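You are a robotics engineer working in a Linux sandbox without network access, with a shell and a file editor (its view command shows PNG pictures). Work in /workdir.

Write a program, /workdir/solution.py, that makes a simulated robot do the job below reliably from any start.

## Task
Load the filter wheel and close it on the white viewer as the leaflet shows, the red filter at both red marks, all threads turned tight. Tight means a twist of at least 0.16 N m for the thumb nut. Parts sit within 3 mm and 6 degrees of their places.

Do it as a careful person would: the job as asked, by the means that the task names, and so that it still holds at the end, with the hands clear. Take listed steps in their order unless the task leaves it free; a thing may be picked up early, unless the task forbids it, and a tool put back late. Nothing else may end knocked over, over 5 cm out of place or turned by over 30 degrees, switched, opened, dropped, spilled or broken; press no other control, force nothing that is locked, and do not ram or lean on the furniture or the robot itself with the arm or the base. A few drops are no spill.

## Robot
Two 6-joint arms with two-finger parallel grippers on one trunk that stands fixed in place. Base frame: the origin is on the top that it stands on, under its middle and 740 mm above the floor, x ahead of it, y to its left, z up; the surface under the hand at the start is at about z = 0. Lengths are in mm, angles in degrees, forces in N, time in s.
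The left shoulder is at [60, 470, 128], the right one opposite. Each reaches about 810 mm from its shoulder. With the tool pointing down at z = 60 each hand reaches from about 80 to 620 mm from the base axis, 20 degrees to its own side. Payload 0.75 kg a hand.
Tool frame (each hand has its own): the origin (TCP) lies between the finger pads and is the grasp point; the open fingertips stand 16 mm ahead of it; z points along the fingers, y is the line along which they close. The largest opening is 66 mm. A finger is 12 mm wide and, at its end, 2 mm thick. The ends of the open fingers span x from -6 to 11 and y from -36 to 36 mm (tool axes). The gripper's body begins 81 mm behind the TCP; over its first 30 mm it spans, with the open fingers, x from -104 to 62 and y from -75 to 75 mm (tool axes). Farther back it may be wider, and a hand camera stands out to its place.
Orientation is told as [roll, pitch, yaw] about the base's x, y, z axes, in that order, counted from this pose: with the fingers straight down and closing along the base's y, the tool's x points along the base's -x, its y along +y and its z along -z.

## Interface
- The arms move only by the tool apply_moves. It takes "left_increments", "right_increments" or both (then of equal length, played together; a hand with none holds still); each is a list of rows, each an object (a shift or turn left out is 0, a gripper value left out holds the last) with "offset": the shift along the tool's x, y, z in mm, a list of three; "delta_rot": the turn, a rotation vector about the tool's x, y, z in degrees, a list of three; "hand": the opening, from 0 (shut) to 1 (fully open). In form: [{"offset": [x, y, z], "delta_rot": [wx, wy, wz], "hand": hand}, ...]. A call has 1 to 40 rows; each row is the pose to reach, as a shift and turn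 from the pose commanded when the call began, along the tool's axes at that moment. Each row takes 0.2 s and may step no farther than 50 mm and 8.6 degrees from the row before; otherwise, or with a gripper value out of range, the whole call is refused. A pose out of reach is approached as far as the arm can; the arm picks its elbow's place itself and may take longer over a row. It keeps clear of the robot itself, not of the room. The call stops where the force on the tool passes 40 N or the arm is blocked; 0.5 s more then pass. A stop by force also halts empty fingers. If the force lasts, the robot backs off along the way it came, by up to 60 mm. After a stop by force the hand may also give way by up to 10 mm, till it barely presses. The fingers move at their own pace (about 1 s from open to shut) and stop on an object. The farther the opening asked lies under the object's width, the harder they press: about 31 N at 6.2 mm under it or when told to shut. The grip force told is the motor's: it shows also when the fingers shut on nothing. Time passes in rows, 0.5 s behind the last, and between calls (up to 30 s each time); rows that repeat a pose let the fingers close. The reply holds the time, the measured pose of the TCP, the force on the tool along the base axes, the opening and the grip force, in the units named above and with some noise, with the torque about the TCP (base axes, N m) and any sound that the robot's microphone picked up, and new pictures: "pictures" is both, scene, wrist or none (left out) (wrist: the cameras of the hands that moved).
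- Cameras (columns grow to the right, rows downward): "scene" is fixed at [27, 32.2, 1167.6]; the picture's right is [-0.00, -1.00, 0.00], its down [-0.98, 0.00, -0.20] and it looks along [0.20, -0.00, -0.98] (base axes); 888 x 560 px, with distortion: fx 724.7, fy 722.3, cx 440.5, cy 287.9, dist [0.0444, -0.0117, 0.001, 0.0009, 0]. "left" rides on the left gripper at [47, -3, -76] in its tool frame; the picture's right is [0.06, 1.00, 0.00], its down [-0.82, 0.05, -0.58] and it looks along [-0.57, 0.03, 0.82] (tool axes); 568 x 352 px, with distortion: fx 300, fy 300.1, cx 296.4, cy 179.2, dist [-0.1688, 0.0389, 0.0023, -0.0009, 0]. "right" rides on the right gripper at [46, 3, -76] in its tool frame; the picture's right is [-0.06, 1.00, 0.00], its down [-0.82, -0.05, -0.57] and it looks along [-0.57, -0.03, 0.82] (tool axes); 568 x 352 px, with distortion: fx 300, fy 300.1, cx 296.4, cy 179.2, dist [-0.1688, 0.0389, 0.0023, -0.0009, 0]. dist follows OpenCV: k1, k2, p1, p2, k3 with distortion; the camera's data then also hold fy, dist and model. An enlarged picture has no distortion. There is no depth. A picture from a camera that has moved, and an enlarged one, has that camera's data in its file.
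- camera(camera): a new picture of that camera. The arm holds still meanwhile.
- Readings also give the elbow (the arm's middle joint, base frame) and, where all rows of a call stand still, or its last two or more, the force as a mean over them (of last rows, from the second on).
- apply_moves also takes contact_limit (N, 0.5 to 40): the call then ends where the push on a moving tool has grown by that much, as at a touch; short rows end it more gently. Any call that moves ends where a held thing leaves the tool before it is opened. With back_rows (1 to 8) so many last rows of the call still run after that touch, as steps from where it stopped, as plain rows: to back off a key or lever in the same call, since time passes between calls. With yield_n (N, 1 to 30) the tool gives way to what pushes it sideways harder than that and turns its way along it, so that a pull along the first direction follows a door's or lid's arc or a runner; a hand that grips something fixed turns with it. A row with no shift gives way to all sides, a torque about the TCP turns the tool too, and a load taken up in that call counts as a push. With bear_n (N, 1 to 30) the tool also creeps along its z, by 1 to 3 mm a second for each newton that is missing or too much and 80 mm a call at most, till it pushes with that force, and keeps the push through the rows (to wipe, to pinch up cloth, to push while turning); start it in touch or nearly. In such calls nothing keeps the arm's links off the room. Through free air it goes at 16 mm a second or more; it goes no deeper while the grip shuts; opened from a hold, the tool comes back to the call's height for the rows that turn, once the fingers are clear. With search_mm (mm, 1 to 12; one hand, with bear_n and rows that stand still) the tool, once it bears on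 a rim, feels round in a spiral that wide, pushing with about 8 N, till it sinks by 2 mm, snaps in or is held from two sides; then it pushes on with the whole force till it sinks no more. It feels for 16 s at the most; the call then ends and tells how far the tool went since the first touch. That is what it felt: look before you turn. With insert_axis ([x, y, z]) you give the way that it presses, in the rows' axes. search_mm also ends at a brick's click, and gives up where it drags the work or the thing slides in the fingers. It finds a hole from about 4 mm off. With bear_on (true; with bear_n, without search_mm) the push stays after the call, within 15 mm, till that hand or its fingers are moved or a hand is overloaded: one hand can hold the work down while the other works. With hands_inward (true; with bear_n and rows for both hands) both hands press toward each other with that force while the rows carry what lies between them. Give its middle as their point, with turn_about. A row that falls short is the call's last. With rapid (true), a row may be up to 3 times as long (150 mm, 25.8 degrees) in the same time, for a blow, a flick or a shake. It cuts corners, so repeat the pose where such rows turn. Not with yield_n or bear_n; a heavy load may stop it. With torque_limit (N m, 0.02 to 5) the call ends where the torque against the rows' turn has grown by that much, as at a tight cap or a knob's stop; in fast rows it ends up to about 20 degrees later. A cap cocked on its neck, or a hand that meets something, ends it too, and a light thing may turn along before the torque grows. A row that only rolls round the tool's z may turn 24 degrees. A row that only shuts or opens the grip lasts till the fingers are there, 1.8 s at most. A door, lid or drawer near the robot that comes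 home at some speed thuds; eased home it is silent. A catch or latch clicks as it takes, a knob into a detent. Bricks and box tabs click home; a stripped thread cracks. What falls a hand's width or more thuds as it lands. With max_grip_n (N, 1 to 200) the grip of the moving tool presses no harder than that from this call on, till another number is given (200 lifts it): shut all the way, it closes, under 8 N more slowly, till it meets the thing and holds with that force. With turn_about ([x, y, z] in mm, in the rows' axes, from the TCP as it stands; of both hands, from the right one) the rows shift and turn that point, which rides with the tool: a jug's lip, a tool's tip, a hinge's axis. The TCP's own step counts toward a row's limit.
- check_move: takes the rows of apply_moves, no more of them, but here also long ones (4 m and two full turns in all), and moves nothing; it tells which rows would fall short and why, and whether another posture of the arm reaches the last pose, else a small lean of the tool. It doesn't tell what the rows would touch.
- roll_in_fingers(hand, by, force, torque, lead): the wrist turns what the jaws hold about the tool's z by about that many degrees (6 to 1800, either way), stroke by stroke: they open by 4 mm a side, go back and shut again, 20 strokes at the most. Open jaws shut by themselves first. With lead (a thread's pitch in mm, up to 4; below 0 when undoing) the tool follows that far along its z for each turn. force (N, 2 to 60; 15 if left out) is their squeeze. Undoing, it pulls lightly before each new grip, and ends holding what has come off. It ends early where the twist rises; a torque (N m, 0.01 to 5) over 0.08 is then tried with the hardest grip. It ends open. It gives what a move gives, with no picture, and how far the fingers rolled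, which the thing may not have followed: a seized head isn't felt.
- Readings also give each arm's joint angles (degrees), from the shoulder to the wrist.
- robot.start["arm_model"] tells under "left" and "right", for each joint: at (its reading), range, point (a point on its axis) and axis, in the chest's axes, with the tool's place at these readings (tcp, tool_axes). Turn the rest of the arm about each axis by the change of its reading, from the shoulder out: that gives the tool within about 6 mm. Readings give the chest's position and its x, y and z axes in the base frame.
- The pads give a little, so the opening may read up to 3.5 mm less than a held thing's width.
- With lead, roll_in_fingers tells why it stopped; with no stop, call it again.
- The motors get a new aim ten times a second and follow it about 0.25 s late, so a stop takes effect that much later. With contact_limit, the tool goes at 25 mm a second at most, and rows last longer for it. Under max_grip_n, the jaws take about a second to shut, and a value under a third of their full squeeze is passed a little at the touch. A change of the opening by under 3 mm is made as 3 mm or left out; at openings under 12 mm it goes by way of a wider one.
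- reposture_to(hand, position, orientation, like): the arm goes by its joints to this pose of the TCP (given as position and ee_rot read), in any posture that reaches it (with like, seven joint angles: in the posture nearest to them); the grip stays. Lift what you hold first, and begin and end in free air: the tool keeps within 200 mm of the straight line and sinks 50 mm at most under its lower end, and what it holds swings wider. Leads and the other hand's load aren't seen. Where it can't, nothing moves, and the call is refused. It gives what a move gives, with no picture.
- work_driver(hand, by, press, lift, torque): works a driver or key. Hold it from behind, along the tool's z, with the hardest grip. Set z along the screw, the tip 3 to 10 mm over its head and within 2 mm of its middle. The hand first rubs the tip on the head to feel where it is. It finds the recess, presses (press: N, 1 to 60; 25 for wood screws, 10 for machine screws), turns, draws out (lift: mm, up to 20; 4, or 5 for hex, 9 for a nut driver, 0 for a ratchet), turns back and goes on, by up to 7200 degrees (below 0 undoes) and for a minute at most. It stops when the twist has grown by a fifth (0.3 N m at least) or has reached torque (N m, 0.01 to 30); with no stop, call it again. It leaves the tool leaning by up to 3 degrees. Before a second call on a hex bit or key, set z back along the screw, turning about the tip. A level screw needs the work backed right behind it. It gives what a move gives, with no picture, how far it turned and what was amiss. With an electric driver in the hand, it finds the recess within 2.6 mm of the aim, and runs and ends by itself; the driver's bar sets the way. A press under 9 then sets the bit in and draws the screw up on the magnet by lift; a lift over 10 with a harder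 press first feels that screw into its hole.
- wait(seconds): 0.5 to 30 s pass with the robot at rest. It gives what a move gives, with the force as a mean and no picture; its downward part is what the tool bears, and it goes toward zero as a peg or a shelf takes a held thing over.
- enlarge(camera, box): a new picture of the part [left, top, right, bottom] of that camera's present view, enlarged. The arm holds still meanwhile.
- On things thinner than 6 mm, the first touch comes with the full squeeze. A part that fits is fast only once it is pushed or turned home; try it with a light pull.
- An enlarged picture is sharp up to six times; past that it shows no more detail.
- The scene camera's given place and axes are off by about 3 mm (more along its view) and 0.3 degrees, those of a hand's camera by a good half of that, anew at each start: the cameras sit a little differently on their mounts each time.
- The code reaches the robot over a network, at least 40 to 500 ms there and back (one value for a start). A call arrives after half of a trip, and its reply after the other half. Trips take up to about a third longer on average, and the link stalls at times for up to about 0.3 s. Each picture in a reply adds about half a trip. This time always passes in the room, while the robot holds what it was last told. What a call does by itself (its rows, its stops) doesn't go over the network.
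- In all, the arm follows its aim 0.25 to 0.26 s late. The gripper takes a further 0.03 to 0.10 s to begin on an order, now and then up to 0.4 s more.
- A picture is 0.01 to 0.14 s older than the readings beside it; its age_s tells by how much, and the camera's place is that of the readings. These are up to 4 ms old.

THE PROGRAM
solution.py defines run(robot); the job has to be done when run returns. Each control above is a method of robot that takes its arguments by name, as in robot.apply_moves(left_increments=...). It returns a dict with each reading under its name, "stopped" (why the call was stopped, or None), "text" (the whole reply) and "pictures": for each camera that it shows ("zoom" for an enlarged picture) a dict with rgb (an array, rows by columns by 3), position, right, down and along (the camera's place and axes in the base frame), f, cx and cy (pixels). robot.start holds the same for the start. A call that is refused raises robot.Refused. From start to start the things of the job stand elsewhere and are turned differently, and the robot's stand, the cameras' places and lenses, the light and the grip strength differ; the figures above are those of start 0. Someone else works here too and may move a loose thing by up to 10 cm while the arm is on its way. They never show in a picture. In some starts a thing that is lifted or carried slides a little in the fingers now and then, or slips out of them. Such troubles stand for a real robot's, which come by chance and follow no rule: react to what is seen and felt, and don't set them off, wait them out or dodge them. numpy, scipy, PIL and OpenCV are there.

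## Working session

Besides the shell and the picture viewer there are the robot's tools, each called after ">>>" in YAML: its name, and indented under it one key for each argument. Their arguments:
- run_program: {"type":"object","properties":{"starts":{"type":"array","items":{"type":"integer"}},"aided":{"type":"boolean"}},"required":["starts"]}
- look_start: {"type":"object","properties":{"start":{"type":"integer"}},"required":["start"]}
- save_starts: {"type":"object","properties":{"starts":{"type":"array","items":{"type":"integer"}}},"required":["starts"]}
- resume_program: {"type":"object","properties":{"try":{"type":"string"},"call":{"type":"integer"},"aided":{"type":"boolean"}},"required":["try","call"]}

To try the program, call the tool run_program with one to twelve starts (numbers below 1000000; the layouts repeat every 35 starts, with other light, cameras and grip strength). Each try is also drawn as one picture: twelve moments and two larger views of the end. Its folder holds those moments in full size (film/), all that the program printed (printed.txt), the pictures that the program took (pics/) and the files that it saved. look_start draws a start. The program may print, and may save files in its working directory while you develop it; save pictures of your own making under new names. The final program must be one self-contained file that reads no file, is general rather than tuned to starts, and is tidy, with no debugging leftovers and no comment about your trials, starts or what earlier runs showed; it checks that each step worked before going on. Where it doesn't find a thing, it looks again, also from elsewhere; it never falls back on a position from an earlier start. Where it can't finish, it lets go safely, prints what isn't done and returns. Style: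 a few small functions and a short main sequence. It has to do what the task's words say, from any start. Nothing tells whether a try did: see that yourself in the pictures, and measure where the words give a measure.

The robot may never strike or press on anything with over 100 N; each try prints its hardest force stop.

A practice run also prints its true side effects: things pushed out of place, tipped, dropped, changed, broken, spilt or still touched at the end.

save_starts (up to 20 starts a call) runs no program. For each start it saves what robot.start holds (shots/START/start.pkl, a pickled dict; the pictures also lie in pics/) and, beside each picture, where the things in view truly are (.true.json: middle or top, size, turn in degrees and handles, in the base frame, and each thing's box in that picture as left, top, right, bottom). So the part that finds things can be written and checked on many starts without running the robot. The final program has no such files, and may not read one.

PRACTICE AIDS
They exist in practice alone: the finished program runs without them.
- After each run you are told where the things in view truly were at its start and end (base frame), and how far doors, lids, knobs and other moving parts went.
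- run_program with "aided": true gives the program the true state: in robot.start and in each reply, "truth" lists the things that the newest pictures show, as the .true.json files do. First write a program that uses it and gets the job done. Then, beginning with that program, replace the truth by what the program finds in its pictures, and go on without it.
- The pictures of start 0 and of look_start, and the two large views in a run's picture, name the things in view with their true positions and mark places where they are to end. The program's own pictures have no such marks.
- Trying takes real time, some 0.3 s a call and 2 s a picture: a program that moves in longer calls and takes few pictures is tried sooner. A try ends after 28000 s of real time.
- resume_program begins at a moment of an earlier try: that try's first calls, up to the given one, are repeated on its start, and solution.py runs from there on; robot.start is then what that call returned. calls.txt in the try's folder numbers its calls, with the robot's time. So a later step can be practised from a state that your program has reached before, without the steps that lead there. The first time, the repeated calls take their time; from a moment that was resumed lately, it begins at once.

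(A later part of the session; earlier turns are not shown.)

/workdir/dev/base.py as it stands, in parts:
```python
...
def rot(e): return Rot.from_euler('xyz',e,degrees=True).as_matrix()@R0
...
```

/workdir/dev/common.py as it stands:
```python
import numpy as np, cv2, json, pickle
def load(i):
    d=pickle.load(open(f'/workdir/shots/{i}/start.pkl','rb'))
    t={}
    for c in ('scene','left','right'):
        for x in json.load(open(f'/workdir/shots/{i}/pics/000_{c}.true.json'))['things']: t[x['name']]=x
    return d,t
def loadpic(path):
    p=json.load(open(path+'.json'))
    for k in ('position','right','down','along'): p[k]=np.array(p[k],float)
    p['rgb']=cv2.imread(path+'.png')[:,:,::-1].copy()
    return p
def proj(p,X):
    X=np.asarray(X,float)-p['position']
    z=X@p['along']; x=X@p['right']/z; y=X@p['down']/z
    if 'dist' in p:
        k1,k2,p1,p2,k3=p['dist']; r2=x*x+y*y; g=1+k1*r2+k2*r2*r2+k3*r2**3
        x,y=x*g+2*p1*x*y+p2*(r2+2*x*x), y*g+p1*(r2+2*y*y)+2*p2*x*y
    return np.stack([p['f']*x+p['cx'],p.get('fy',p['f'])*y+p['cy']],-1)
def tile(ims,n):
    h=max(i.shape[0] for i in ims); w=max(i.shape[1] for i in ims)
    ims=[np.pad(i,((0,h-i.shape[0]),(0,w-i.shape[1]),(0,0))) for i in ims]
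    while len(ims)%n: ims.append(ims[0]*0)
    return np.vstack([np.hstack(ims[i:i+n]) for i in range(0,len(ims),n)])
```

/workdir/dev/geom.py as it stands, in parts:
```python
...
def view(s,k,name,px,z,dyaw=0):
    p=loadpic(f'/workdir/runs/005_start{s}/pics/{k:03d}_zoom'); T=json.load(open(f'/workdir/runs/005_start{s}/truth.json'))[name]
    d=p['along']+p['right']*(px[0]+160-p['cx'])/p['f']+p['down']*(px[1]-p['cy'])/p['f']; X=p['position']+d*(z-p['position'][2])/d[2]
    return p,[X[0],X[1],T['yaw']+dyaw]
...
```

>>> run_program:
  starts: [0]
  aided: true

```text
start 0: the program ran to its end; ended at 87 s after 54 calls; force stops 0; side effects: none; picture: runs/006_start0/film.png
truly, at the start (base frame, mm): filter viewer middle [326.0, 8.0, 44.0], turned -80.0 degrees; filter wheel middle [310.0, 292.0, 15.0], turned -167.0 degrees; red filter middle [190.0, -374.0, 8.0], turned 99.0 degrees; yellow filter middle [199.0, 488.0, 8.0], turned 144.0 degrees; blue filter middle [492.0, 466.0, 8.0], turned 153.0 degrees; orange filter middle [283.0, -437.0, 8.0], turned 3.0 degrees; green filter middle [241.0, -189.0, 8.0], turned -147.0 degrees; purple filter middle [69.0, -227.0, 8.0], turned 26.0 degrees; wheel cover middle [400.0, -239.0, 8.0], turned -68.0 degrees; thumb nut middle [472.0, 99.0, 9.0], turned 164.0 degrees; leaflet middle [614.0, 50.0, 133.0], turned -90.0 degrees
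truly, at the end (base frame, mm): filter viewer middle [326.0, 8.0, 44.0], turned -80.0 degrees; filter wheel middle [310.0, 292.0, 15.0], turned -167.0 degrees; red filter middle [190.0, -374.0, 8.0], turned 99.0 degrees; yellow filter middle [199.0, 488.0, 8.0], turned 144.0 degrees; blue filter middle [492.0, 466.0, 8.0], turned 153.0 degrees; orange filter middle [283.0, -437.0, 8.0], turned 3.0 degrees; green filter middle [241.0, -189.0, 8.0], turned -147.0 degrees; purple filter middle [69.0, -227.0, 8.0], turned 26.0 degrees; wheel cover middle [400.0, -239.0, 8.0], turned -68.0 degrees; thumb nut middle [472.0, 99.0, 9.0], turned 164.0 degrees; leaflet middle [614.0, 50.0, 133.0], turned -90.0 degrees
.3] T [-0.13, -0.15, 0.02] w 65.9 0.1 q [37.8, -4.9, 0.0, 127.0, 0.3, 57.7, 37.5] None
step2 2 cmd [290. 292.  76.] err [-3.2  1.1 -2.6] rerr [-0.1  0.3  0. ] F [-0.1, 0.6, -3.4] T [-0.11, -0.15, 0.0] w 65.9 0.0 q [37.8, -4.9, 0.0, 126.9, 0.3, 58.1, 37.5] None
step2 3 cmd [290. 292.  79.] err [-2.7  0.5 -3.7] rerr [-0.1  0.4  0. ] F [-0.8, -0.5, -3.1] T [-0.11, -0.12, 0.02] w 65.9 0.0 q [37.8, -4.9, 0.0, 126.5, 0.3, 58.7, 37.5] None
step2 3 cmd [290. 292.  82.] err [-2.9  0.8 -4.8] rerr [ 0.1  0.6 -0. ] F [-0.1, 0.1, -3.2] T [-0.11, -0.15, 0.03] w 65.9 0.0 q [37.8, -5.0, 0.0, 126.2, 0.3, 59.4, 37.5] None
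step2 -1 cmd [290. 292.  81.] err [-2.8  0.7 -3.5] rerr [ 0.1  0.5 -0.1] F [1.5, -0.9, -2.2] T [-0.01, 0.05, 0.0] w 65.9 0.1 q [37.8, -5.0, 0.0, 126.1, 0.3, 59.4, 37.5] None
step2 -1 cmd [290. 292.  80.] err [-2.6  0.6 -2.4] rerr [ 0.   0.5 -0.1] F [0.8, -0.8, -1.7] T [0.06, 0.13, 0.01] w 65.9 0.0 q [37.8, -5.1, 0.0, 126.1, 0.3, 59.4, 37.5] None
step2 -2 cmd [290. 292.  78.] err [-0.8 -0.8 -0.3] rerr [-0.3  0.   0. ] F [2.7, -2.1, 0.7] T [0.11, 0.17, 0.0] w 65.9 0.1 q [37.8, -5.1, 0.0, 126.1, 0.3, 58.8, 37.5] None
step2 -2 cmd [290. 292.  76.] err [-0.4 -1.1  1.6] rerr [-0.5 -0.2 -0. ] F [0.4, -0.6, 1.6] T [0.11, 0.18, -0.01] w 65.9 0.0 q [37.8, -5.1, 0.0, 126.1, 0.3, 58.6, 37.5] None
step2 -3 cmd [290. 292.  73.] err [-0.4 -1.   3. ] rerr [-0.6 -0.4 -0. ] F [1.0, -0.5, 1.7] T [0.08, 0.15, 0.02] w 65.9 0.0 q [37.8, -5.1, 0.0, 126.5, 0.3, 57.9, 37.5] None
step2 -3 cmd [290. 292.  70.] err [-0.3 -1.2  3.3] rerr [-0.7 -0.4 -0. ] F [-0.6, 0.5, 2.2] T [0.08, 0.14, 0.02] w 65.9 0.1 q [37.8, -4.8, 0.0, 126.7, 0.3, 57.3, 37.5] None
wait cmd [290. 292.  70.] err [-0.2 -1.3  2.7] rerr [-0.6 -0.4 -0. ] F [-0.1, -0.3, 3.2] T [0.1, 0.11, 0.04] w 65.9 0.0 q [37.8, -4.7, 0.0, 126.8, 0.3, 57.2, 37.5] None
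hand cmd [290. 292.  70.] err [-0.1 -1.3  2.4] rerr [-0.7 -0.5 -0.1] F [0.8, -0.8, 1.3] T [0.14, 0.13, -0.01] w 50.0 0.1 q [37.8, -4.7, 0.0, 126.9, 0.3, 57.1, 37.5] None
hand cmd [290. 292.  70.] err [ 0.  -1.4  2.2] rerr [-0.7 -0.5 -0.1] F [0.9, -0.3, 2.1] T [0.17, 0.11, -0.02] w 40.0 0.1 q [37.8, -4.7, 0.0, 126.9, 0.3, 57.0, 37.5] None
hand cmd [290. 292.  70.] err [-0.7 -1.3  1.6] rerr [-0.9 -0.3 -0.1] F [-1.9, 0.6, 1.4] T [-0.03, -0.1, 0.0] w 29.9 0.2 q [37.6, -4.6, 0.0, 127.0, 0.7, 56.9, 37.1] None
hand cmd [290. 292.  70.] err [ 0.  -0.9  1.6] rerr [-0.7 -0.4 -0.1] F [-2.3, 0.6, 0.2] T [-0.13, -0.1, 0.01] w 0.0 24.6 q [37.6, -4.6, 0.0, 126.9, 0.4, 57.0, 37.3] None
```

```bash
cd /workdir; head -38 runs/006_start0/printed.txt | cut -c1-200; python3 -c "
import sys,glob; sys.path.insert(0,'dev')
from common import *
f=sorted(glob.glob('runs/006_start0/pics/*left.png'))
ims=[cv2.imread(f[i]) for i in (1,2,4,6,7,12,-4,-3,-1)]
cv2.imwrite('tmp/a.png',tile(ims,3))
"
```

```text
high cmd [310. 292. 200.] err [ 0.5  0.  -2.6] rerr [-0.   0.3  0.3] F [4.3, -2.5, 2.1] T [0.12, 0.09, 0.02] w 65.9 0.1 q [35.3, -9.3, 0.0, 106.3, 0.2, 83.3, 35.5] None
pose cmd [290. 292. 110.] err [1.2 2.6 4.1] rerr [-0.6 -0.6  0.1] F [1.0, 0.5, 1.4] T [0.09, 0.09, 0.0] w 65.9 0.1 q [37.1, -8.9, 0.0, 122.4, 0.2, 65.7, 37.1] None
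pose cmd [300. 312. 110.] err [-0.5 -1.2  1.1] rerr [-0.7 -0.2  0.1] F [2.7, -1.8, 0.9] T [0.14, 0.15, -0.01] w 65.9 0.1 q [33.3, -8.9, 0.0, 123.1, 0.5, 65.4, -16.9] None
pose cmd [310. 312. 110.] err [-3.  -0.7  1.3] rerr [-0.5 -0.   0.3] F [-4.0, 2.3, -1.0] T [-0.13, -0.16, 0.07] w 65.9 0.0 q [32.4, -7.7, 0.0, 121.8, 0.5, 65.7, -67.5] None
pose cmd [320. 302. 110.] err [-3.5  2.1  0. ] rerr [-0.5 -0.1  0.4] F [-5.1, 3.2, -0.7] T [0.09, 0.19, 0.02] w 65.9 0.1 q [32.6, -5.5, 0.0, 119.6, 0.5, 65.5, -117.3] None
pose cmd [310. 312. 110.] err [-0.2 -0.6 -0.7] rerr [-0.6  0.5 -0.1] F [5.5, -2.8, -0.1] T [0.05, 0.17, 0.02] w 65.9 0.0 q [29.6, -18.6, 0.0, 135.3, 6.1, 44.0, -14.2] None
pose cmd [310. 312. 110.] err [-1.8  1.5  0. ] rerr [-0.9 -0.2  0.1] F [-3.2, 2.9, 0.1] T [-0.1, -0.06, -0.04] w 65.9 0.1 q [33.3, 5.0, 0.0, 109.3, -1.6, 84.9, -6.3] None
pose cmd [300. 282. 110.] err [-0.7 -0.8 -1.7] rerr [-0.1  0.3 -0. ] F [4.0, -4.0, 0.6] T [0.08, 0.13, -0.01] w 65.9 0.1 q [38.1, -5.2, 0.0, 119.6, 0.4, 65.8, 87.9] None
pose cmd [310. 272. 110.] err [-2.1  1.3  1.1] rerr [-0.6 -0.1  0.2] F [-3.1, 3.0, -0.4] T [-0.01, -0.02, 0.01] w 65.9 0.0 q [38.2, -3.7, 0.0, 117.4, 0.5, 65.8, 138.1] None
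pose cmd [290. 292. 110.] err [ 0.3  0.7 -1.4] rerr [-0.4  0.2  0.5] F [3.3, -3.9, -1.1] T [-0.02, 0.05, 0.0] w 65.9 0.1 q [46.5, 1.3, 0.0, 114.4, -13.3, 79.4, 51.2] None
pose cmd [290. 292. 110.] err [-0.5  0.  -0.7] rerr [-0.1  0.1 -0.4] F [4.4, -1.6, 0.0] T [0.06, 0.09, -0.03] w 65.9 0.1 q [25.4, -13.5, 0.0, 130.6, 22.0, 56.2, 13.7] None
pose cmd [290. 292.  70.] err [-1.9  0.   1.2] rerr [-0.8 -0.2  0.1] F [-3.3, 2.0, -1.3] T [-0.12, -0.09, 0.03] w 65.9 0.0 q [37.6, -4.8, 0.0, 127.3, 0.7, 56.9, 37.3] None
step0 1 cmd [291. 292.  70.] err [-2.4  0.5  1.1] rerr [-0.6 -0.3 -0. ] F [-3.0, 3.1, -0.1] T [-0.13, -0.11, 0.02] w 65.9 0.1 q [37.6, -4.8, 0.0, 127.2, 0.4, 56.9, 37.4] None
step0 1 cmd [292. 292.  70.] err [-3.2  0.4  0.1] rerr [-0.5 -0.2 -0. ] F [-3.9, 3.0, -0.3] T [-0.1, -0.04, -0.01] w 65.9 0.2 q [37.6, -4.5, 0.0, 127.2, 0.4, 56.9, 37.4] None
step0 2 cmd [294. 292.  70.] err [-3.1  0.2  0. ] rerr [-0.5 -0.2  0.1] F [-3.2, 3.4, -0.9] T [-0.07, -0.05, 0.07] w 65.9 0.0 q [37.4, -4.2, 0.0, 126.9, 0.4, 56.9, 37.2] None
step0 2 cmd [296. 292.  70.] err [-2.8  0.   1.3] rerr [-0.6 -0.3  0.1] F [-3.6, 1.9, -0.1] T [-0.11, -0.12, 0.04] w 65.9 0.1 q [37.2, -4.1, 0.0, 126.5, 0.4, 57.1, 37.0] None
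step0 3 cmd [299. 292.  70.] err [-3.5  0.   0.7] rerr [-0.5 -0.2  0.1] F [-3.7, 1.1, -0.2] T [-0.07, -0.07, 0.03] w 65.9 0.0 q [36.9, -3.6, 0.0, 126.1, 0.4, 57.1, 36.7] None
step0 3 cmd [302. 292.  70.] err [-3.   0.9  1.3] rerr [-0.5 -0.2 -0. ] F [-4.0, 2.5, -0.7] T [-0.1, -0.05, 0.04] w 65.9 0.1 q [36.3, -3.3, 0.0, 125.5, 0.4, 57.3, 36.1] None
step0 -1 cmd [301. 292.  70.] err [-1.9  0.8  1.2] rerr [-0.5 -0.2 -0. ] F [-2.0, 1.2, -0.7] T [-0.1, -0.08, 0.03] w 65.9 0.0 q [36.3, -3.2, 0.0, 125.5, 0.4, 57.3, 36.1] None
step0 -1 cmd [300. 292.  70.] err [-0.8  0.7  1.2] rerr [-0.5 -0.2 -0. ] F [-0.4, 0.7, 0.6] T [-0.06, -0.05, 0.03] w 65.9 0.1 q [36.3, -3.2, 0.0, 125.5, 0.4, 57.3, 36.1] None
step0 -2 cmd [298. 292.  70.] err [ 0.4 -0.4  1.3] rerr [-0.5 -0.2 -0.1] F [0.2, -0.4, 0.4] T [-0.06, 0.02, 0.0] w 65.9 0.0 q [36.6, -3.2, 0.0, 125.5, 0.4, 57.3, 36.3] None
step0 -2 cmd [296. 292.  70.] err [ 1.8 -0.3  0.6] rerr [-0.4 -0.1 -0. ] F [2.9, -1.9, -0.8] T [-0.03, 0.0, -0.02] w 65.9 0.0 q [36.6, -3.2, 0.0, 125.6, 0.4, 57.3, 36.3] None
step0 -3 cmd [293. 292.  70.] err [ 0.7 -0.3 -1. ] rerr [-0.2  0.2  0. ] F [4.7, -2.7, -1.2] T [0.02, 0.04, 0.03] w 65.9 0.1 q [37.1, -3.4, 0.0, 126.1, 0.4, 57.4, 36.9] None
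step0 -3 cmd [290. 292.  70.] err [ 0.8 -0.2 -1.1] rerr [-0.1  0.3  0. ] F [4.9, -3.4, -0.8] T [0.09, 0.11, -0.01] w 65.9 0.0 q [37.5, -3.7, 0.0, 126.5, 0.4, 57.4, 37.2] None
step1 1 cmd [290. 293.  70.] err [ 0.  -0.6 -1. ] rerr [-0.1  0.3  0. ] F [5.0, -3.0, -0.6] T [0.12, 0.14, 0.01] w 65.9 0.0 q [37.5, -3.9, 0.0, 126.7, 0.4, 57.3, 37.2] None
step1 1 cmd [290. 294.  70.] err [-0.3 -1.4 -1.2] rerr [-0.1  0.3  0. ] F [5.0, -2.5, -0.9] T [0.08, 0.17, 0.01] w 65.9 0.0 q [37.5, -3.9, 0.0, 126.8, 0.4, 57.3, 37.2] None
step1 2 cmd [290. 296.  70.] err [ 0.  -1.9 -1.5] rerr [-0.1  0.3  0.1] F [4.5, -3.5, -0.3] T [0.09, 0.15, 0.05] w 65.9 0.0 q [37.2, -3.9, 0.0, 126.9, 0.4, 57.3, 37.0] None
step1 2 cmd [290. 298.  70.] err [-0.2 -0.7 -1.7] rerr [-0.1  0.3  0.1] F [4.4, -3.9, 0.2] T [0.08, 0.15, -0.02] w 65.9 0.0 q [36.7, -4.3, 0.0, 127.4, 0.4, 57.2, 36.6] None
step1 3 cmd [290. 301.  70.] err [-0.5 -0.8 -1.7] rerr [-0.1  0.3  0. ] F [4.3, -2.8, -1.1] T [0.09, 0.14, 0.03] w 65.9 0.0 q [36.3, -4.7, 0.0, 127.8, 0.4, 57.1, 36.1] None
step1 3 cmd [290. 304.  70.] err [-1.3 -1.8 -1.6] rerr [-0.1  0.3  0. ] F [3.9, -2.9, -1.1] T [0.12, 0.13, 0.01] w 65.9 0.0 q [36.1, -5.0, 0.0, 128.2, 0.4, 57.1, 35.8] None
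step1 -1 cmd [290. 303.  70.] err [-1.4 -0.6 -1.6] rerr [-0.1  0.3  0. ] F [2.6, -1.5, -1.1] T [0.08, 0.11, -0.02] w 65.9 0.0 q [36.0, -5.1, 0.0, 128.2, 0.4, 57.1, 35.8] None
step1 -1 cmd [290. 302.  70.] err [-1.3  0.4 -1.5] rerr [-0.2  0.3  0. ] F [1.2, -1.3, -2.7] T [-0.04, -0.07, -0.02] w 65.9 0.1 q [36.0, -5.1, 0.0, 128.2, 0.4, 57.1, 35.8] None
step1 -2 cmd [290. 300.  70.] err [-1.9  1.6 -1.5] rerr [-0.2  0.2  0. ] F [-0.3, 0.0, -1.8] T [0.03, 0.06, 0.02] w 65.9 0.1 q [36.3, -5.1, 0.0, 128.2, 0.4, 57.1, 36.0] None
step1 -2 cmd [290. 298.  70.] err [-2.7  1.6 -1. ] rerr [-0.2  0.2 -0.1] F [-0.3, 0.9, -2.3] T [-0.11, -0.11, -0.01] w 65.9 0.2 q [36.6, -5.1, 0.0, 128.1, 0.4, 57.1, 36.3] None
step1 -3 cmd [290. 295.  70.] err [-1.9  0.7  1.2] rerr [-0.5 -0.2 -0. ] F [-2.9, 2.2, -0.6] T [-0.08, -0.13, 0.02] w 65.9 0.1 q [37.2, -5.1, 0.0, 127.6, 0.4, 57.2, 36.9] None
step1 -3 cmd [290. 292.  70.] err [-0.9  1.5  2.4] rerr [-0.6 -0.3 -0. ] F [-2.7, 2.8, -0.4] T [-0.11, -0.12, 0.01] w 65.9 0.0 q [37.4, -4.9, 0.0, 127.2, 0.3, 57.3, 37.2] None
step2 1 cmd [290. 292.  71.] err [-1.2  0.8  1.3] rerr [-0.5 -0.3 -0. ] F [-2.2, 2.5, -0.4] T [-0.08, -0.09, 0.02] w 65.9 0.1 q [37.6, -4.9, 0.0, 127.1, 0.3, 57.3, 37.3] None
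step2 1 cmd [290. 292.  72.] err [-2.2  0.2  0.4] rerr [-0.4 -0.1 -0. ] F [-1.6, 1.8, -1.9] T [-0.13, -0.09, -0.01] w 65.9 0.1 q [37.8, -4.9, 0.0, 127.1, 0.3, 57.5, 37.5] None
```

View /workdir/tmp/a.png

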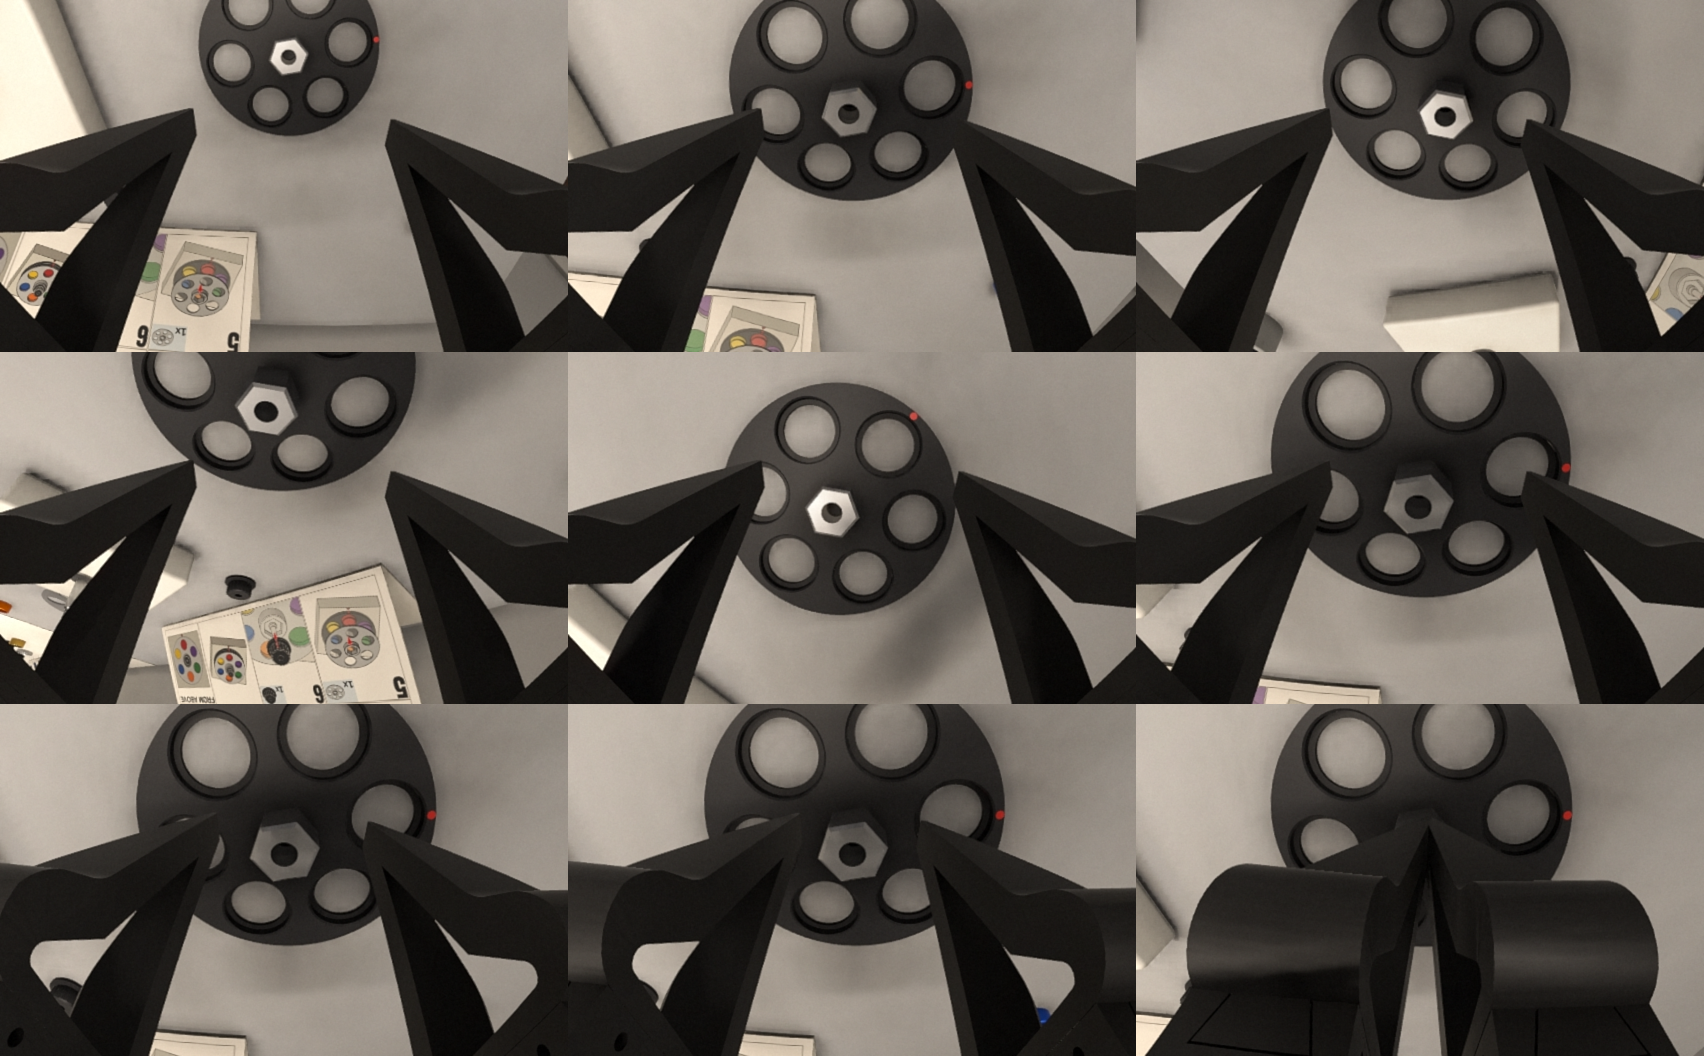

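```bash
cd /workdir; cat > dev/vis0.py <<'EOF'
import numpy as np, cv2
from scipy.spatial.transform import Rotation as Rot
from scipy.ndimage import gaussian_filter1d

def pose(p=(0,0,0), R=np.eye(3)):
    T=np.eye(4); T[:3,:3]=R; T[:3,3]=p; return T
def turn(x=0,y=0,z=0): return Rot.from_rotvec([x,y,z],degrees=True).as_matrix()
def apply(T,X): return np.asarray(X)@T[:3,:3].T+T[:3,3]
inv=np.linalg.inv
def nudge(T,d): return pose(T[:3,3]+d[:3],turn(*d[3:])@T[:3,:3])
def gap(A,B): return np.r_[A[:3,3]-B[:3,3],Rot.from_matrix(A[:3,:3]@B[:3,:3].T).as_rotvec(degrees=True)]

class View:
    def __init__(s,pic):
        s.pic=pic; s.rgb=pic['rgb']
        s.T=pose(pic['position'],Rot.from_matrix(np.array([pic['right'],pic['down'],pic['along']]).T).as_matrix())
        s.img=cv2.GaussianBlur(np.log(s.rgb.astype(np.float32)+25),(0,0),0.6)
    def px(s,X):
        p=s.pic; z=np.maximum(X[...,2],1); x=X[...,0]/z; y=X[...,1]/z
        k1,k2,p1,p2,k3=p.get('dist',np.zeros(5)); r2=np.minimum(x*x+y*y,3); g=1+k1*r2+k2*r2*r2+k3*r2**3
        x,y=x*g+2*p1*x*y+p2*(r2+2*x*x), y*g+p1*(r2+2*y*y)+2*p2*x*y
        return np.stack([p['f']*x+p['cx'],p.get('fy',p['f'])*y+p['cy']],-1)

def circle(r,z,sign,side=0,c=(0,0),n=48):
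    a=(np.arange(n)+.5)*2*np.pi/n
    return np.c_[c[0]+r*np.cos(a),c[1]+r*np.sin(a),np.full(n,z),-np.sin(a),np.cos(a),0*a,np.full(n,sign),np.full(n,side)]
def polygon(P,z,sign,side=0,n=5):
    out=[]
    for a,b in zip(P,np.roll(P,-1,0)):
        for t in np.linspace(.15,.85,n): out.append([*(a+(b-a)*t),z,*(b-a)/np.linalg.norm(b-a),0,sign,side])
    return np.array(out)
SIX=np.array([[np.cos(a),np.sin(a)] for a in np.arange(6)*np.pi/3])
def hexagon(af,z,sign,side=0): return polygon(SIX*af/3**.5,z,sign,side)
def holes(r,z,sign,side=0): return np.vstack([circle(r,z,sign,side,52*c,36) for c in SIX])
def radial(X): return np.hypot(X[...,0],X[...,1])
def from_holes(X):
    a=(np.arctan2(X[...,1],X[...,0])+np.pi/6)%(np.pi/3)-np.pi/6; r=radial(X)
    return np.hypot(r*np.cos(a)-52,r*np.sin(a)), r*np.cos(abs(a)-np.pi/6)
def wheel_solid(X):
    h,a=from_holes(X); z=X[...,2]
    return (z>0)&(((z<9)&(radial(X)<78)&(h>np.where(z<3,17,20.3)))|((z<30)&(a<np.minimum(14,42.5-z))))
WHEEL=dict(edges=np.vstack([circle(78,9,1,-1,n=150),circle(78,0,1,1,n=150),holes(17,0,-1,-1),holes(17,3,-1,1),holes(21.25,9,-1,1),hexagon(25,30,-1,-1),circle(6.2,30,1,0,n=24)]),solid=wheel_solid,top=30)

def visible(view,part,T):
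    E=part['edges']; eye=inv(T)[:3,3]; d=eye-E[:,:3]; d/=np.linalg.norm(d,axis=1)[:,None]
    facing=(E[:,4]*d[:,0]-E[:,3]*d[:,1])
    ok=facing*E[:,7]>=0
    t=np.arange(.7,45,.7)
    ok&=~part['solid'](E[:,None,:3]+t[None,:,None]*d[:,None]).any(1)
    return E[ok]
def normals(view,T,E):
    u=view.px(apply(T,E[:,:3])); t=view.px(apply(T,E[:,:3]+.05*E[:,3:6]))-u; t/=np.linalg.norm(t,axis=1)[:,None]+1e-12
    return u,np.c_[-t[:,1],t[:,0]]
def find_edges(view,T,E,w):
    u,n=normals(view,T,E); s=np.arange(-w-2,w+2.01,.5,dtype=np.float32)
    g=view.img.mean(2); pr=0
    for k in (-1,0,1):
        P=(u[:,None]+s[None,:,None]*n[:,None]+k*np.c_[n[:,1],-n[:,0]][:,None]).astype(np.float32)
        pr=pr+cv2.remap(g,P[...,0],P[...,1],cv2.INTER_LINEAR,borderMode=cv2.BORDER_REPLICATE)/3
    d=gaussian_filter1d(pr,1,axis=1,order=1)*2*E[:,6:7]
    peak=(d>=np.roll(d,1,1))&(d>np.roll(d,-1,1))&(abs(s)<=w)
    j=np.where(peak,d*np.exp(-.5*(s/w)**2),-1).argmax(1).clip(1,len(s)-2); i=np.arange(len(j))
    a,b,c=d[i,j-1],d[i,j],d[i,j+1]
    off=s[j]+.25*(a-c)/np.minimum(a-2*b+c,-1e-6)
    H,W=g.shape
    ok=peak[i,j]&(b>.04)&(u[:,0]>2)&(u[:,1]>2)&(u[:,0]<W-3)&(u[:,1]<H-3)
    return u,n,off,ok,b
def acquire(view,part,T,reach=60):
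    E=visible(view,part,T); u,n=normals(view,T,E); g=view.img.mean(2); g=cv2.GaussianBlur(g,(0,0),1.5)
    gx,gy=cv2.Sobel(g,cv2.CV_32F,1,0)/8,cv2.Sobel(g,cv2.CV_32F,0,1)/8; m=np.hypot(gx,gy)+.03
    pad=400; gx=np.pad(gx/m,pad); gy=np.pad(gy/m,pad); S=0
    for (x,y),(a,b) in zip(np.round(u).astype(int)+pad,n*E[:,6:7]):
        if reach<x<gx.shape[1]-reach-1 and reach<y<gx.shape[0]-reach-1:
            sl=np.s_[y-reach:y+reach+1,x-reach:x+reach+1]; S=S+np.maximum(a*gx[sl]+b*gy[sl],0)**3
    y,x=np.array(np.unravel_index(S.argmax(),S.shape))-reach
    return pose(R=turn(-np.degrees(y/view.pic['f']),np.degrees(x/view.pic['f']),0))@T
def refine(view,part,T,ws=(10,7,5,3,2,2,1.5)):
    T0=T
    for w in ws:
        E=visible(view,part,T); u,n,off,ok,b=find_edges(view,T,E,w)
        E,n,e=E[ok],n[ok],(u+off[:,None]*n)[ok]
        for _ in range(3):
            res=lambda T:((view.px(apply(T,E[:,:3]))-e)*n).sum(1)
            r=res(T); J=np.stack([(res(nudge(T,d*.01))-r)/.01 for d in np.eye(6)],1)
            wt=1/(1+(r/max(.3,w/5))**2)**2
            T=nudge(T,-np.linalg.solve(J.T@(J*wt[:,None])+1e-3*np.eye(6),J.T@(wt*r)))
    return T,r,e
EOF
cat > dev/an1.py <<'EOF'
import sys,pickle; from vis0 import *; from base import rot
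np.set_printoptions(suppress=True,linewidth=200,precision=2)
T,start,log=pickle.load(open('/workdir/runs/006_start0/log.pkl','rb'))
W=T['filter wheel']; Tw=pose(W['centre'][:2]+[0],turn(z=W['yaw']-90))
for l in log:
    v=View(l['r']['pictures']['left']); T0=inv(v.T)@Tw
    T1,r,e=refine(v,WHEEL,acquire(v,WHEEL,T0))
    cam=Tw@inv(T1); tcp=pose(l['r']['left_position'],rot(l['r']['left_ee_rot'])); true=cam@inv(v.T)@tcp
    print('%-9s'%l['tag'],len(r),'%.2f'%np.median(abs(r)),gap(true,tcp),true[:3,3].round(1),np.array(l['r']['left_joint angles'])[[0,1,3,4,5,6]])
EOF
cd dev; time python3 an1.py
```

```text
high      321 0.17 [ 0.85  5.92  1.1  -0.15  2.33 -0.44] [311.4 297.9 198.5] [ 35.3  -9.3 106.3   0.2  83.3  35.5]
pose      337 0.17 [ 0.7   4.55  0.74  0.5   2.17 -0.06] [291.9 299.1 114.8] [ 37.1  -8.9 122.4   0.2  65.7  37.1]
pose      363 0.17 [ 2.54  3.68  0.44  0.21  2.46 -0.12] [302.  314.5 111.5] [ 33.3  -8.9 123.1   0.5  65.4 -16.9]
pose      348 0.16 [ 2.86  2.2   0.17  0.04  2.64 -0.17] [309.9 313.5 111.5] [ 32.4  -7.7 121.8   0.5  65.7 -67.5]
pose      335 0.13 [ 2.06  1.23  0.19  0.06  2.72 -0.12] [318.6 305.3 110.2] [  32.6   -5.5  119.6    0.5   65.5 -117.3]
pose      263 0.18 [ 1.91  3.98 -2.29 -0.07  2.06 -0.27] [311.7 315.4 107. ] [ 29.6 -18.6 135.3   6.1  44.  -14.2]
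pose      369 0.11 [ 3.26  3.28  3.17 -0.12  2.82  0.06] [311.5 316.8 113.2] [ 33.3   5.  109.3  -1.6  84.9  -6.3]
pose      315 0.15 [ 0.1   4.17  0.64  0.62  2.49 -0.2 ] [299.4 285.4 108.9] [ 38.1  -5.2 119.6   0.4  65.8  87.9]
pose      336 0.15 [ 0.35  2.64  0.6   0.73  2.67 -0.27] [308.2 275.9 111.7] [ 38.2  -3.7 117.4   0.5  65.8 138.1]
pose      315 0.16 [1.67 5.64 2.44 1.09 2.45 0.5 ] [292.  298.3 111. ] [ 46.5   1.3 114.4 -13.3  79.4  51.2]
pose      336 0.16 [ 1.24  1.62 -0.03 -0.46  1.88 -0.88] [290.7 293.6 109.3] [ 25.4 -13.5 130.6  22.   56.2  13.7]
pose      314 0.17 [ 1.25  4.47  0.28  0.5   2.2  -0.03] [289.3 296.5  71.5] [ 37.6  -4.8 127.3   0.7  56.9  37.3]
step0 1   310 0.15 [ 1.26  4.67  0.19  0.6   2.19 -0.06] [289.9 297.2  71.3] [ 37.6  -4.8 127.2   0.4  56.9  37.4]
step0 1   309 0.15 [ 1.3   4.62  0.19  0.6   2.24 -0.09] [290.1 297.   70.3] [ 37.6  -4.5 127.2   0.4  56.9  37.4]
step0 2   310 0.15 [ 1.18  4.67  0.37  0.56  2.16 -0.05] [292.1 296.9  70.4] [ 37.4  -4.2 126.9   0.4  56.9  37.2]
step0 2   311 0.14 [ 1.09  4.36  0.27  0.61  2.23 -0.09] [294.3 296.4  71.6] [ 37.2  -4.1 126.5   0.4  57.1  37. ]
step0 3   315 0.17 [ 1.26  4.55  0.33  0.55  2.24 -0.03] [296.8 296.6  71. ] [ 36.9  -3.6 126.1   0.4  57.1  36.7]
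step0 3   300 0.14 [ 1.34  4.5   0.51  0.45  2.21 -0.01] [300.3 297.4  71.8] [ 36.3  -3.3 125.5   0.4  57.3  36.1]
step0 -1  298 0.15 [ 1.44  4.65  0.33  0.45  2.27 -0.02] [300.5 297.4  71.5] [ 36.3  -3.2 125.5   0.4  57.3  36.1]
step0 -1  297 0.15 [ 1.38  4.75  0.26  0.42  2.27 -0.  ] [300.6 297.4  71.5] [ 36.3  -3.2 125.5   0.4  57.3  36.1]
step0 -2  299 0.16 [ 1.27  4.62  0.23  0.48  2.25 -0.04] [299.7 296.2  71.5] [ 36.6  -3.2 125.5   0.4  57.3  36.3]
step0 -2  298 0.14 [ 1.27  4.55  0.3   0.52  2.25 -0.05] [299.1 296.2  70.9] [ 36.6  -3.2 125.6   0.4  57.3  36.3]
step0 -3  309 0.14 [ 1.59  4.65  0.52  0.53  2.24 -0.06] [295.3 296.4  69.5] [ 37.1  -3.4 126.1   0.4  57.4  36.9]
step0 -3  305 0.14 [ 1.18  4.73  0.2   0.6   2.22 -0.05] [292.  296.5  69.1] [ 37.5  -3.7 126.5   0.4  57.4  37.2]
step1 1   309 0.14 [ 1.25  4.51  0.46  0.58  2.23 -0.09] [291.2 296.9  69.5] [ 37.5  -3.9 126.7   0.4  57.3  37.2]
step1 1   307 0.15 [ 1.26  4.46  0.43  0.57  2.25 -0.07] [291.  297.1  69.2] [ 37.5  -3.9 126.8   0.4  57.3  37.2]
step1 2   309 0.15 [ 1.11  4.27  0.04  0.62  2.25 -0.08] [291.1 298.4  68.5] [ 37.2  -3.9 126.9   0.4  57.3  37. ]
step1 2   307 0.15 [ 1.11  4.61  0.3   0.58  2.28 -0.06] [290.9 301.9  68.6] [ 36.7  -4.3 127.4   0.4  57.2  36.6]
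step1 3   308 0.16 [ 1.13  4.35  0.26  0.55  2.25 -0.06] [290.6 304.6  68.6] [ 36.3  -4.7 127.8   0.4  57.1  36.1]
step1 3   311 0.15 [ 1.34  4.29  0.16  0.57  2.31 -0.04] [290.  306.5  68.6] [ 36.1  -5.  128.2   0.4  57.1  35.8]
step1 -1  309 0.15 [ 1.31  4.41  0.19  0.55  2.33 -0.03] [289.9 306.8  68.6] [ 36.   -5.1 128.2   0.4  57.1  35.8]
step1 -1  309 0.15 [ 1.33  4.38  0.29  0.57  2.34 -0.03] [290.  306.8  68.8] [ 36.   -5.1 128.2   0.4  57.1  35.8]
step1 -2  308 0.15 [ 1.23  4.37  0.22  0.55  2.29 -0.06] [289.3 306.   68.7] [ 36.3  -5.1 128.2   0.4  57.1  36. ]
step1 -2  309 0.15 [ 1.03  4.31  0.38  0.6   2.27 -0.08] [288.3 303.9  69.4] [ 36.6  -5.1 128.1   0.4  57.1  36.3]
step1 -3  311 0.15 [ 1.18  4.54  0.32  0.62  2.3  -0.08] [289.3 300.2  71.5] [ 37.2  -5.1 127.6   0.4  57.2  36.9]
step1 -3  309 0.14 [ 1.19  4.62  0.33  0.67  2.27 -0.12] [290.3 298.1  72.7] [ 37.4  -4.9 127.2   0.3  57.3  37.2]
step2 1   310 0.15 [ 1.09  4.44  0.08  0.62  2.22 -0.12] [289.9 297.2  72.4] [ 37.6  -4.9 127.1   0.3  57.3  37.3]
step2 1   314 0.16 [ 1.4   4.71  0.38  0.61  2.26 -0.07] [289.2 296.9  72.8] [ 37.8  -4.9 127.1   0.3  57.5  37.5]
step2 2   316 0.17 [ 1.16  4.52  0.38  0.65  2.27 -0.08] [288.5 297.   73. ] [ 37.8  -4.9 127.    0.3  57.7  37.5]
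step2 2   317 0.15 [ 1.29  4.68  0.2   0.58  2.29 -0.11] [288.1 297.8  73.6] [ 37.8  -4.9 126.9   0.3  58.1  37.5]
step2 3   318 0.18 [ 1.16  4.46  0.25  0.58  2.25 -0.07] [288.5 297.   75.6] [ 37.8  -4.9 126.5   0.3  58.7  37.5]
step2 3   321 0.16 [ 1.48  4.55  0.37  0.6   2.28 -0.11] [288.6 297.4  77.6] [ 37.8  -5.  126.2   0.3  59.4  37.5]
step2 -1  323 0.16 [ 1.48  4.52  0.44  0.64  2.27 -0.12] [288.7 297.2  77.9] [ 37.8  -5.  126.1   0.3  59.4  37.5]
step2 -1  323 0.15 [ 1.52  4.53  0.42  0.6   2.31 -0.13] [288.9 297.1  78. ] [ 37.8  -5.1 126.1   0.3  59.4  37.5]
step2 -2  321 0.17 [ 1.11  4.6   0.28  0.57  2.22 -0.06] [290.3 295.8  78. ] [ 37.8  -5.1 126.1   0.3  58.8  37.5]
step2 -2  326 0.19 [ 1.24  4.72  0.47  0.59  2.23 -0.08] [290.8 295.6  78.1] [ 37.8  -5.1 126.1   0.3  58.6  37.5]
step2 -3  316 0.15 [ 1.5   4.65  0.26  0.65  2.27 -0.1 ] [291.1 295.7  76.3] [ 37.8  -5.1 126.5   0.3  57.9  37.5]
step2 -3  309 0.18 [ 1.39  4.49  0.21  0.62  2.21 -0.07] [291.1 295.3  73.5] [ 37.8  -4.8 126.7   0.3  57.3  37.5]
wait      314 0.16 [ 1.13  4.57  0.14  0.65  2.19 -0.1 ] [290.9 295.3  72.8] [ 37.8  -4.7 126.8   0.3  57.2  37.5]
hand      294 0.17 [ 1.2   4.5   0.14  0.66  2.23 -0.12] [291.1 295.2  72.5] [ 37.8  -4.7 126.9   0.3  57.1  37.5]
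hand      277 0.17 [1.41 4.95 0.2  0.41 2.18 0.02] [291.4 295.6  72.4] [ 37.8  -4.7 126.9   0.3  57.   37.5]
hand      265 0.17 [1.06 4.89 0.08 0.4  2.15 0.01] [290.4 295.6  71.7] [ 37.6  -4.6 127.    0.7  56.9  37.1]
hand      189 0.12 [1.38 4.97 0.26 0.44 2.19 0.03] [291.4 296.1  71.9] [ 37.6  -4.6 126.9   0.4  57.   37.3]
real	0m10.357s
user	0m10.035s
sys	0m0.267s
```

```bash
cd /workdir; cat > dev/an2.py <<'EOF'
import sys,pickle; from vis0 import *; from base import rot
from scipy.optimize import least_squares
np.set_printoptions(suppress=True,linewidth=200,precision=2)
T,start,log=pickle.load(open('/workdir/runs/006_start0/log.pkl','rb'))
W=T['filter wheel']; Tw=pose(W['centre'][:2]+[0],turn(z=W['yaw']-90))
M=start['arm_model']['left']; J=[0,1,3,4,5,6]
def fk(q):
    T=np.eye(4)
    for k,j in enumerate(J):
        a=np.array(M['axis'][j]); a/=np.linalg.norm(a); p=np.array(M['point'][j]); R=turn(*(a*(q[k]-M['at'][j])))
        T=T@pose(p-R@p,R)
    return pose([0,0,128])@T@pose(M['tcp'],Rot.from_matrix(np.array(M['tool_axes']).T).as_matrix())
obs=[]
for l in log[:14]:
    v=View(l['r']['pictures']['left']); T0=inv(v.T)@Tw
    T1,r,e=refine(v,WHEEL,acquire(v,WHEEL,T0))
    tcp=pose(l['r']['left_position'],rot(l['r']['left_ee_rot'])); q=np.array(l['r']['left_joint angles'])[J]
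    print(gap(fk(q),tcp),gap(inv(tcp)@v.T,np.eye(4)))
    obs.append((q,v.T,tcp,T1))
def res(x):
    r=[]
    for q,C,tcp,T1 in obs:
        cam=fk(q+x[:6])@inv(fk(q))@C@nudge(np.eye(4),x[6:12])
        r.append(gap(cam@T1,nudge(Tw,[x[12],x[13],0,0,0,x[14]]))/[.2,.2,.2,.1,.1,.1])
    return np.r_[np.concatenate(r),x/np.r_[[3]*6,[2]*3,[.3]*3,.3,.3,.3]]
s=least_squares(res,np.zeros(15)); print(s.x); print(s.fun[:-15].reshape(-1,6)*[.2,.2,.2,.1,.1,.1])
EOF
cd dev; time python3 an2.py
```

```text
[-0.22  0.02 -0.05  0.01  0.01 -0.04] [ 47.01  -2.06 -76.45 -28.12 -26.38  83.69]
[ 0.09 -0.24  0.11 -0.03  0.03  0.02] [ 47.1   -1.92 -76.48 -28.04 -26.38  83.64]
[-0.05  0.01 -0.25  0.02  0.04 -0.05] [ 47.39  -2.83 -76.69 -28.04 -26.4   83.59]
[-0.15  0.13 -0.3  -0.03  0.09  0.04] [ 47.23  -3.39 -76.52 -28.01 -26.48  83.63]
[ 0.21 -0.16  0.05 -0.09  0.02 -0.06] [ 46.56  -3.86 -76.8  -28.09 -26.51  83.68]
[-0.4  -0.03 -0.62  0.09  0.01 -0.14] [ 47.4   -2.65 -76.71 -28.08 -26.4   83.71]
[ 0.01  0.11 -0.41 -0.02  0.03  0.03] [ 47.66  -2.63 -75.93 -28.06 -26.4   83.64]
[-0.25 -0.11  0.15 -0.03  0.01  0.  ] [ 46.36  -1.75 -76.46 -28.17 -26.4   83.65]
[-0.09 -0.19 -0.24 -0.03  0.   -0.06] [ 45.5   -2.22 -76.13 -28.15 -26.5   83.68]
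[ 0.07  0.24 -0.27  0.06 -0.    0.07] [ 46.99  -1.98 -76.11 -28.11 -26.37  83.66]
[ 0.24  0.15 -0.04  0.04 -0.09  0.02] [ 47.4   -2.14 -76.76 -28.13 -26.41  83.6 ]
[ 0.01 -0.17 -0.23 -0.03  0.04  0.02] [ 47.13  -1.89 -76.55 -28.07 -26.39  83.64]
[ 0.54 -0.36  0.31 -0.09 -0.1   0.06] [ 47.1   -2.2  -76.53 -28.08 -26.38  83.66]
[ 0.1  -0.08 -0.21 -0.01  0.04  0.06] [ 47.03  -2.17 -76.65 -28.06 -26.36  83.67]
[-1.22  0.94 -1.19  1.14  2.6  -1.2   1.99 -0.7   0.29 -0.26 -0.05 -0.11 -1.74  1.08  0.66]
[[-0.21  0.18 -0.24  0.45 -0.01 -0.04]
 [ 0.1  -0.15 -0.16 -0.05  0.08 -0.09]
 [-0.06 -0.13  0.2  -0.1  -0.02 -0.03]
 [ 0.06  0.13  0.31  0.04  0.05  0.01]
 [-0.01  0.19  0.11  0.22  0.1  -0.04]
 [ 0.83  0.02  1.19  0.23  0.14 -0.04]
 [-0.71  0.49 -1.07 -0.01 -0.21 -0.02]
 [-0.01 -0.11 -0.09  0.1  -0.22  0.04]
 [-0.49 -0.01 -0.29  0.13 -0.21  0.09]
 [-0.5  -0.36 -0.53 -0.1  -0.16 -0.08]
 [ 0.23  0.2   0.98 -0.07  0.05  0.1 ]
 [ 0.02  0.17 -0.09  0.02 -0.01  0.02]
 [-0.03 -0.09  0.01 -0.06  0.01  0.05]
 [ 0.02 -0.03  0.02 -0.06 -0.04  0.09]]
real	0m3.747s
user	0m3.687s
sys	0m0.160s
```

```bash
cd /workdir/dev; cat > an3.py <<'EOF'
from common import load,tile; from vis0 import *; from base import rot
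np.set_printoptions(suppress=True,linewidth=200,precision=2)
ims=[]
for side in ('left','right'):
    G=[];Rs=[]
    for i in range(35):
        d,t=load(i); v=View(d['pictures'][side]); tcp=pose(d[side+'_position'],rot(d[side+'_ee_rot']))
        G.append(gap(inv(tcp)@v.T,np.eye(4)))
        if i<8: print(side,i,G[-1],v.pic['f'],v.pic['cx'],v.pic['cy'],v.pic['dist'],v.rgb.shape)
        if i<12:
            im=np.vstack([v.rgb[90:160,165:225],v.rgb[90:160,365:425]]); ims.append(cv2.resize((255*(im/255)**.6).astype(np.uint8),None,fx=2,fy=2,interpolation=cv2.INTER_CUBIC))
    print(np.mean(G,0),np.std(G,0))
cv2.imwrite('/workdir/tmp/a.png',tile(ims,12)[:,:,::-1])
EOF
python3 an3.py
```

```text
left 0 [ 47.45  -2.01 -76.42 -28.09 -26.4   83.6 ] 300.0 296.4 179.2 [-0.17  0.04  0.   -0.    0.  ] (352, 568, 3)
left 1 [ 46.66  -1.44 -76.63 -28.11 -26.53  83.66] 300.0 296.4 179.2 [-0.17  0.04  0.   -0.    0.  ] (352, 568, 3)
left 2 [ 46.44  -4.34 -76.68 -28.01 -26.59  83.66] 300.0 296.4 179.2 [-0.17  0.04  0.   -0.    0.  ] (352, 568, 3)
left 3 [ 47.18  -3.74 -76.48 -28.16 -26.44  83.61] 300.0 296.4 179.2 [-0.17  0.04  0.   -0.    0.  ] (352, 568, 3)
left 4 [ 45.79  -1.89 -76.36 -28.15 -26.48  83.74] 300.0 296.4 179.2 [-0.17  0.04  0.   -0.    0.  ] (352, 568, 3)
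left 5 [ 45.91  -3.4  -76.63 -28.07 -26.5   83.69] 300.0 296.4 179.2 [-0.17  0.04  0.   -0.    0.  ] (352, 568, 3)
left 6 [ 45.45  -3.69 -76.67 -28.07 -26.46  83.67] 300.0 296.4 179.2 [-0.17  0.04  0.   -0.    0.  ] (352, 568, 3)
left 7 [ 47.32  -2.51 -76.66 -28.14 -26.48  83.55] 300.0 296.4 179.2 [-0.17  0.04  0.   -0.    0.  ] (352, 568, 3)
[ 46.56  -2.64 -76.56 -28.09 -26.47  83.64] [0.74 0.95 0.17 0.05 0.06 0.07]
right 0 [ 45.75   2.6  -76.74 -26.86 -28.46  90.27] 300.0 296.4 179.2 [-0.17  0.04  0.   -0.    0.  ] (352, 568, 3)
right 1 [ 46.     2.01 -76.74 -26.91 -28.53  90.22] 300.0 296.4 179.2 [-0.17  0.04  0.   -0.    0.  ] (352, 568, 3)
right 2 [ 47.26   3.57 -76.98 -26.85 -28.63  90.22] 300.0 296.4 179.2 [-0.17  0.04  0.   -0.    0.  ] (352, 568, 3)
right 3 [ 46.22   3.49 -76.47 -26.97 -28.44  90.3 ] 300.0 296.4 179.2 [-0.17  0.04  0.   -0.    0.  ] (352, 568, 3)
right 4 [ 46.34   2.14 -76.86 -26.9  -28.4   90.26] 300.0 296.4 179.2 [-0.17  0.04  0.   -0.    0.  ] (352, 568, 3)
right 5 [ 47.     2.96 -76.49 -26.91 -28.62  90.24] 300.0 296.4 179.2 [-0.17  0.04  0.   -0.    0.  ] (352, 568, 3)
right 6 [ 47.23   2.93 -76.89 -26.89 -28.56  90.17] 300.0 296.4 179.2 [-0.17  0.04  0.   -0.    0.  ] (352, 568, 3)
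right 7 [ 45.75   3.16 -77.03 -26.93 -28.53  90.2 ] 300.0 296.4 179.2 [-0.17  0.04  0.   -0.    0.  ] (352, 568, 3)
[ 46.36   2.73 -76.72 -26.87 -28.53  90.23] [0.62 0.55 0.18 0.05 0.06 0.06]
```

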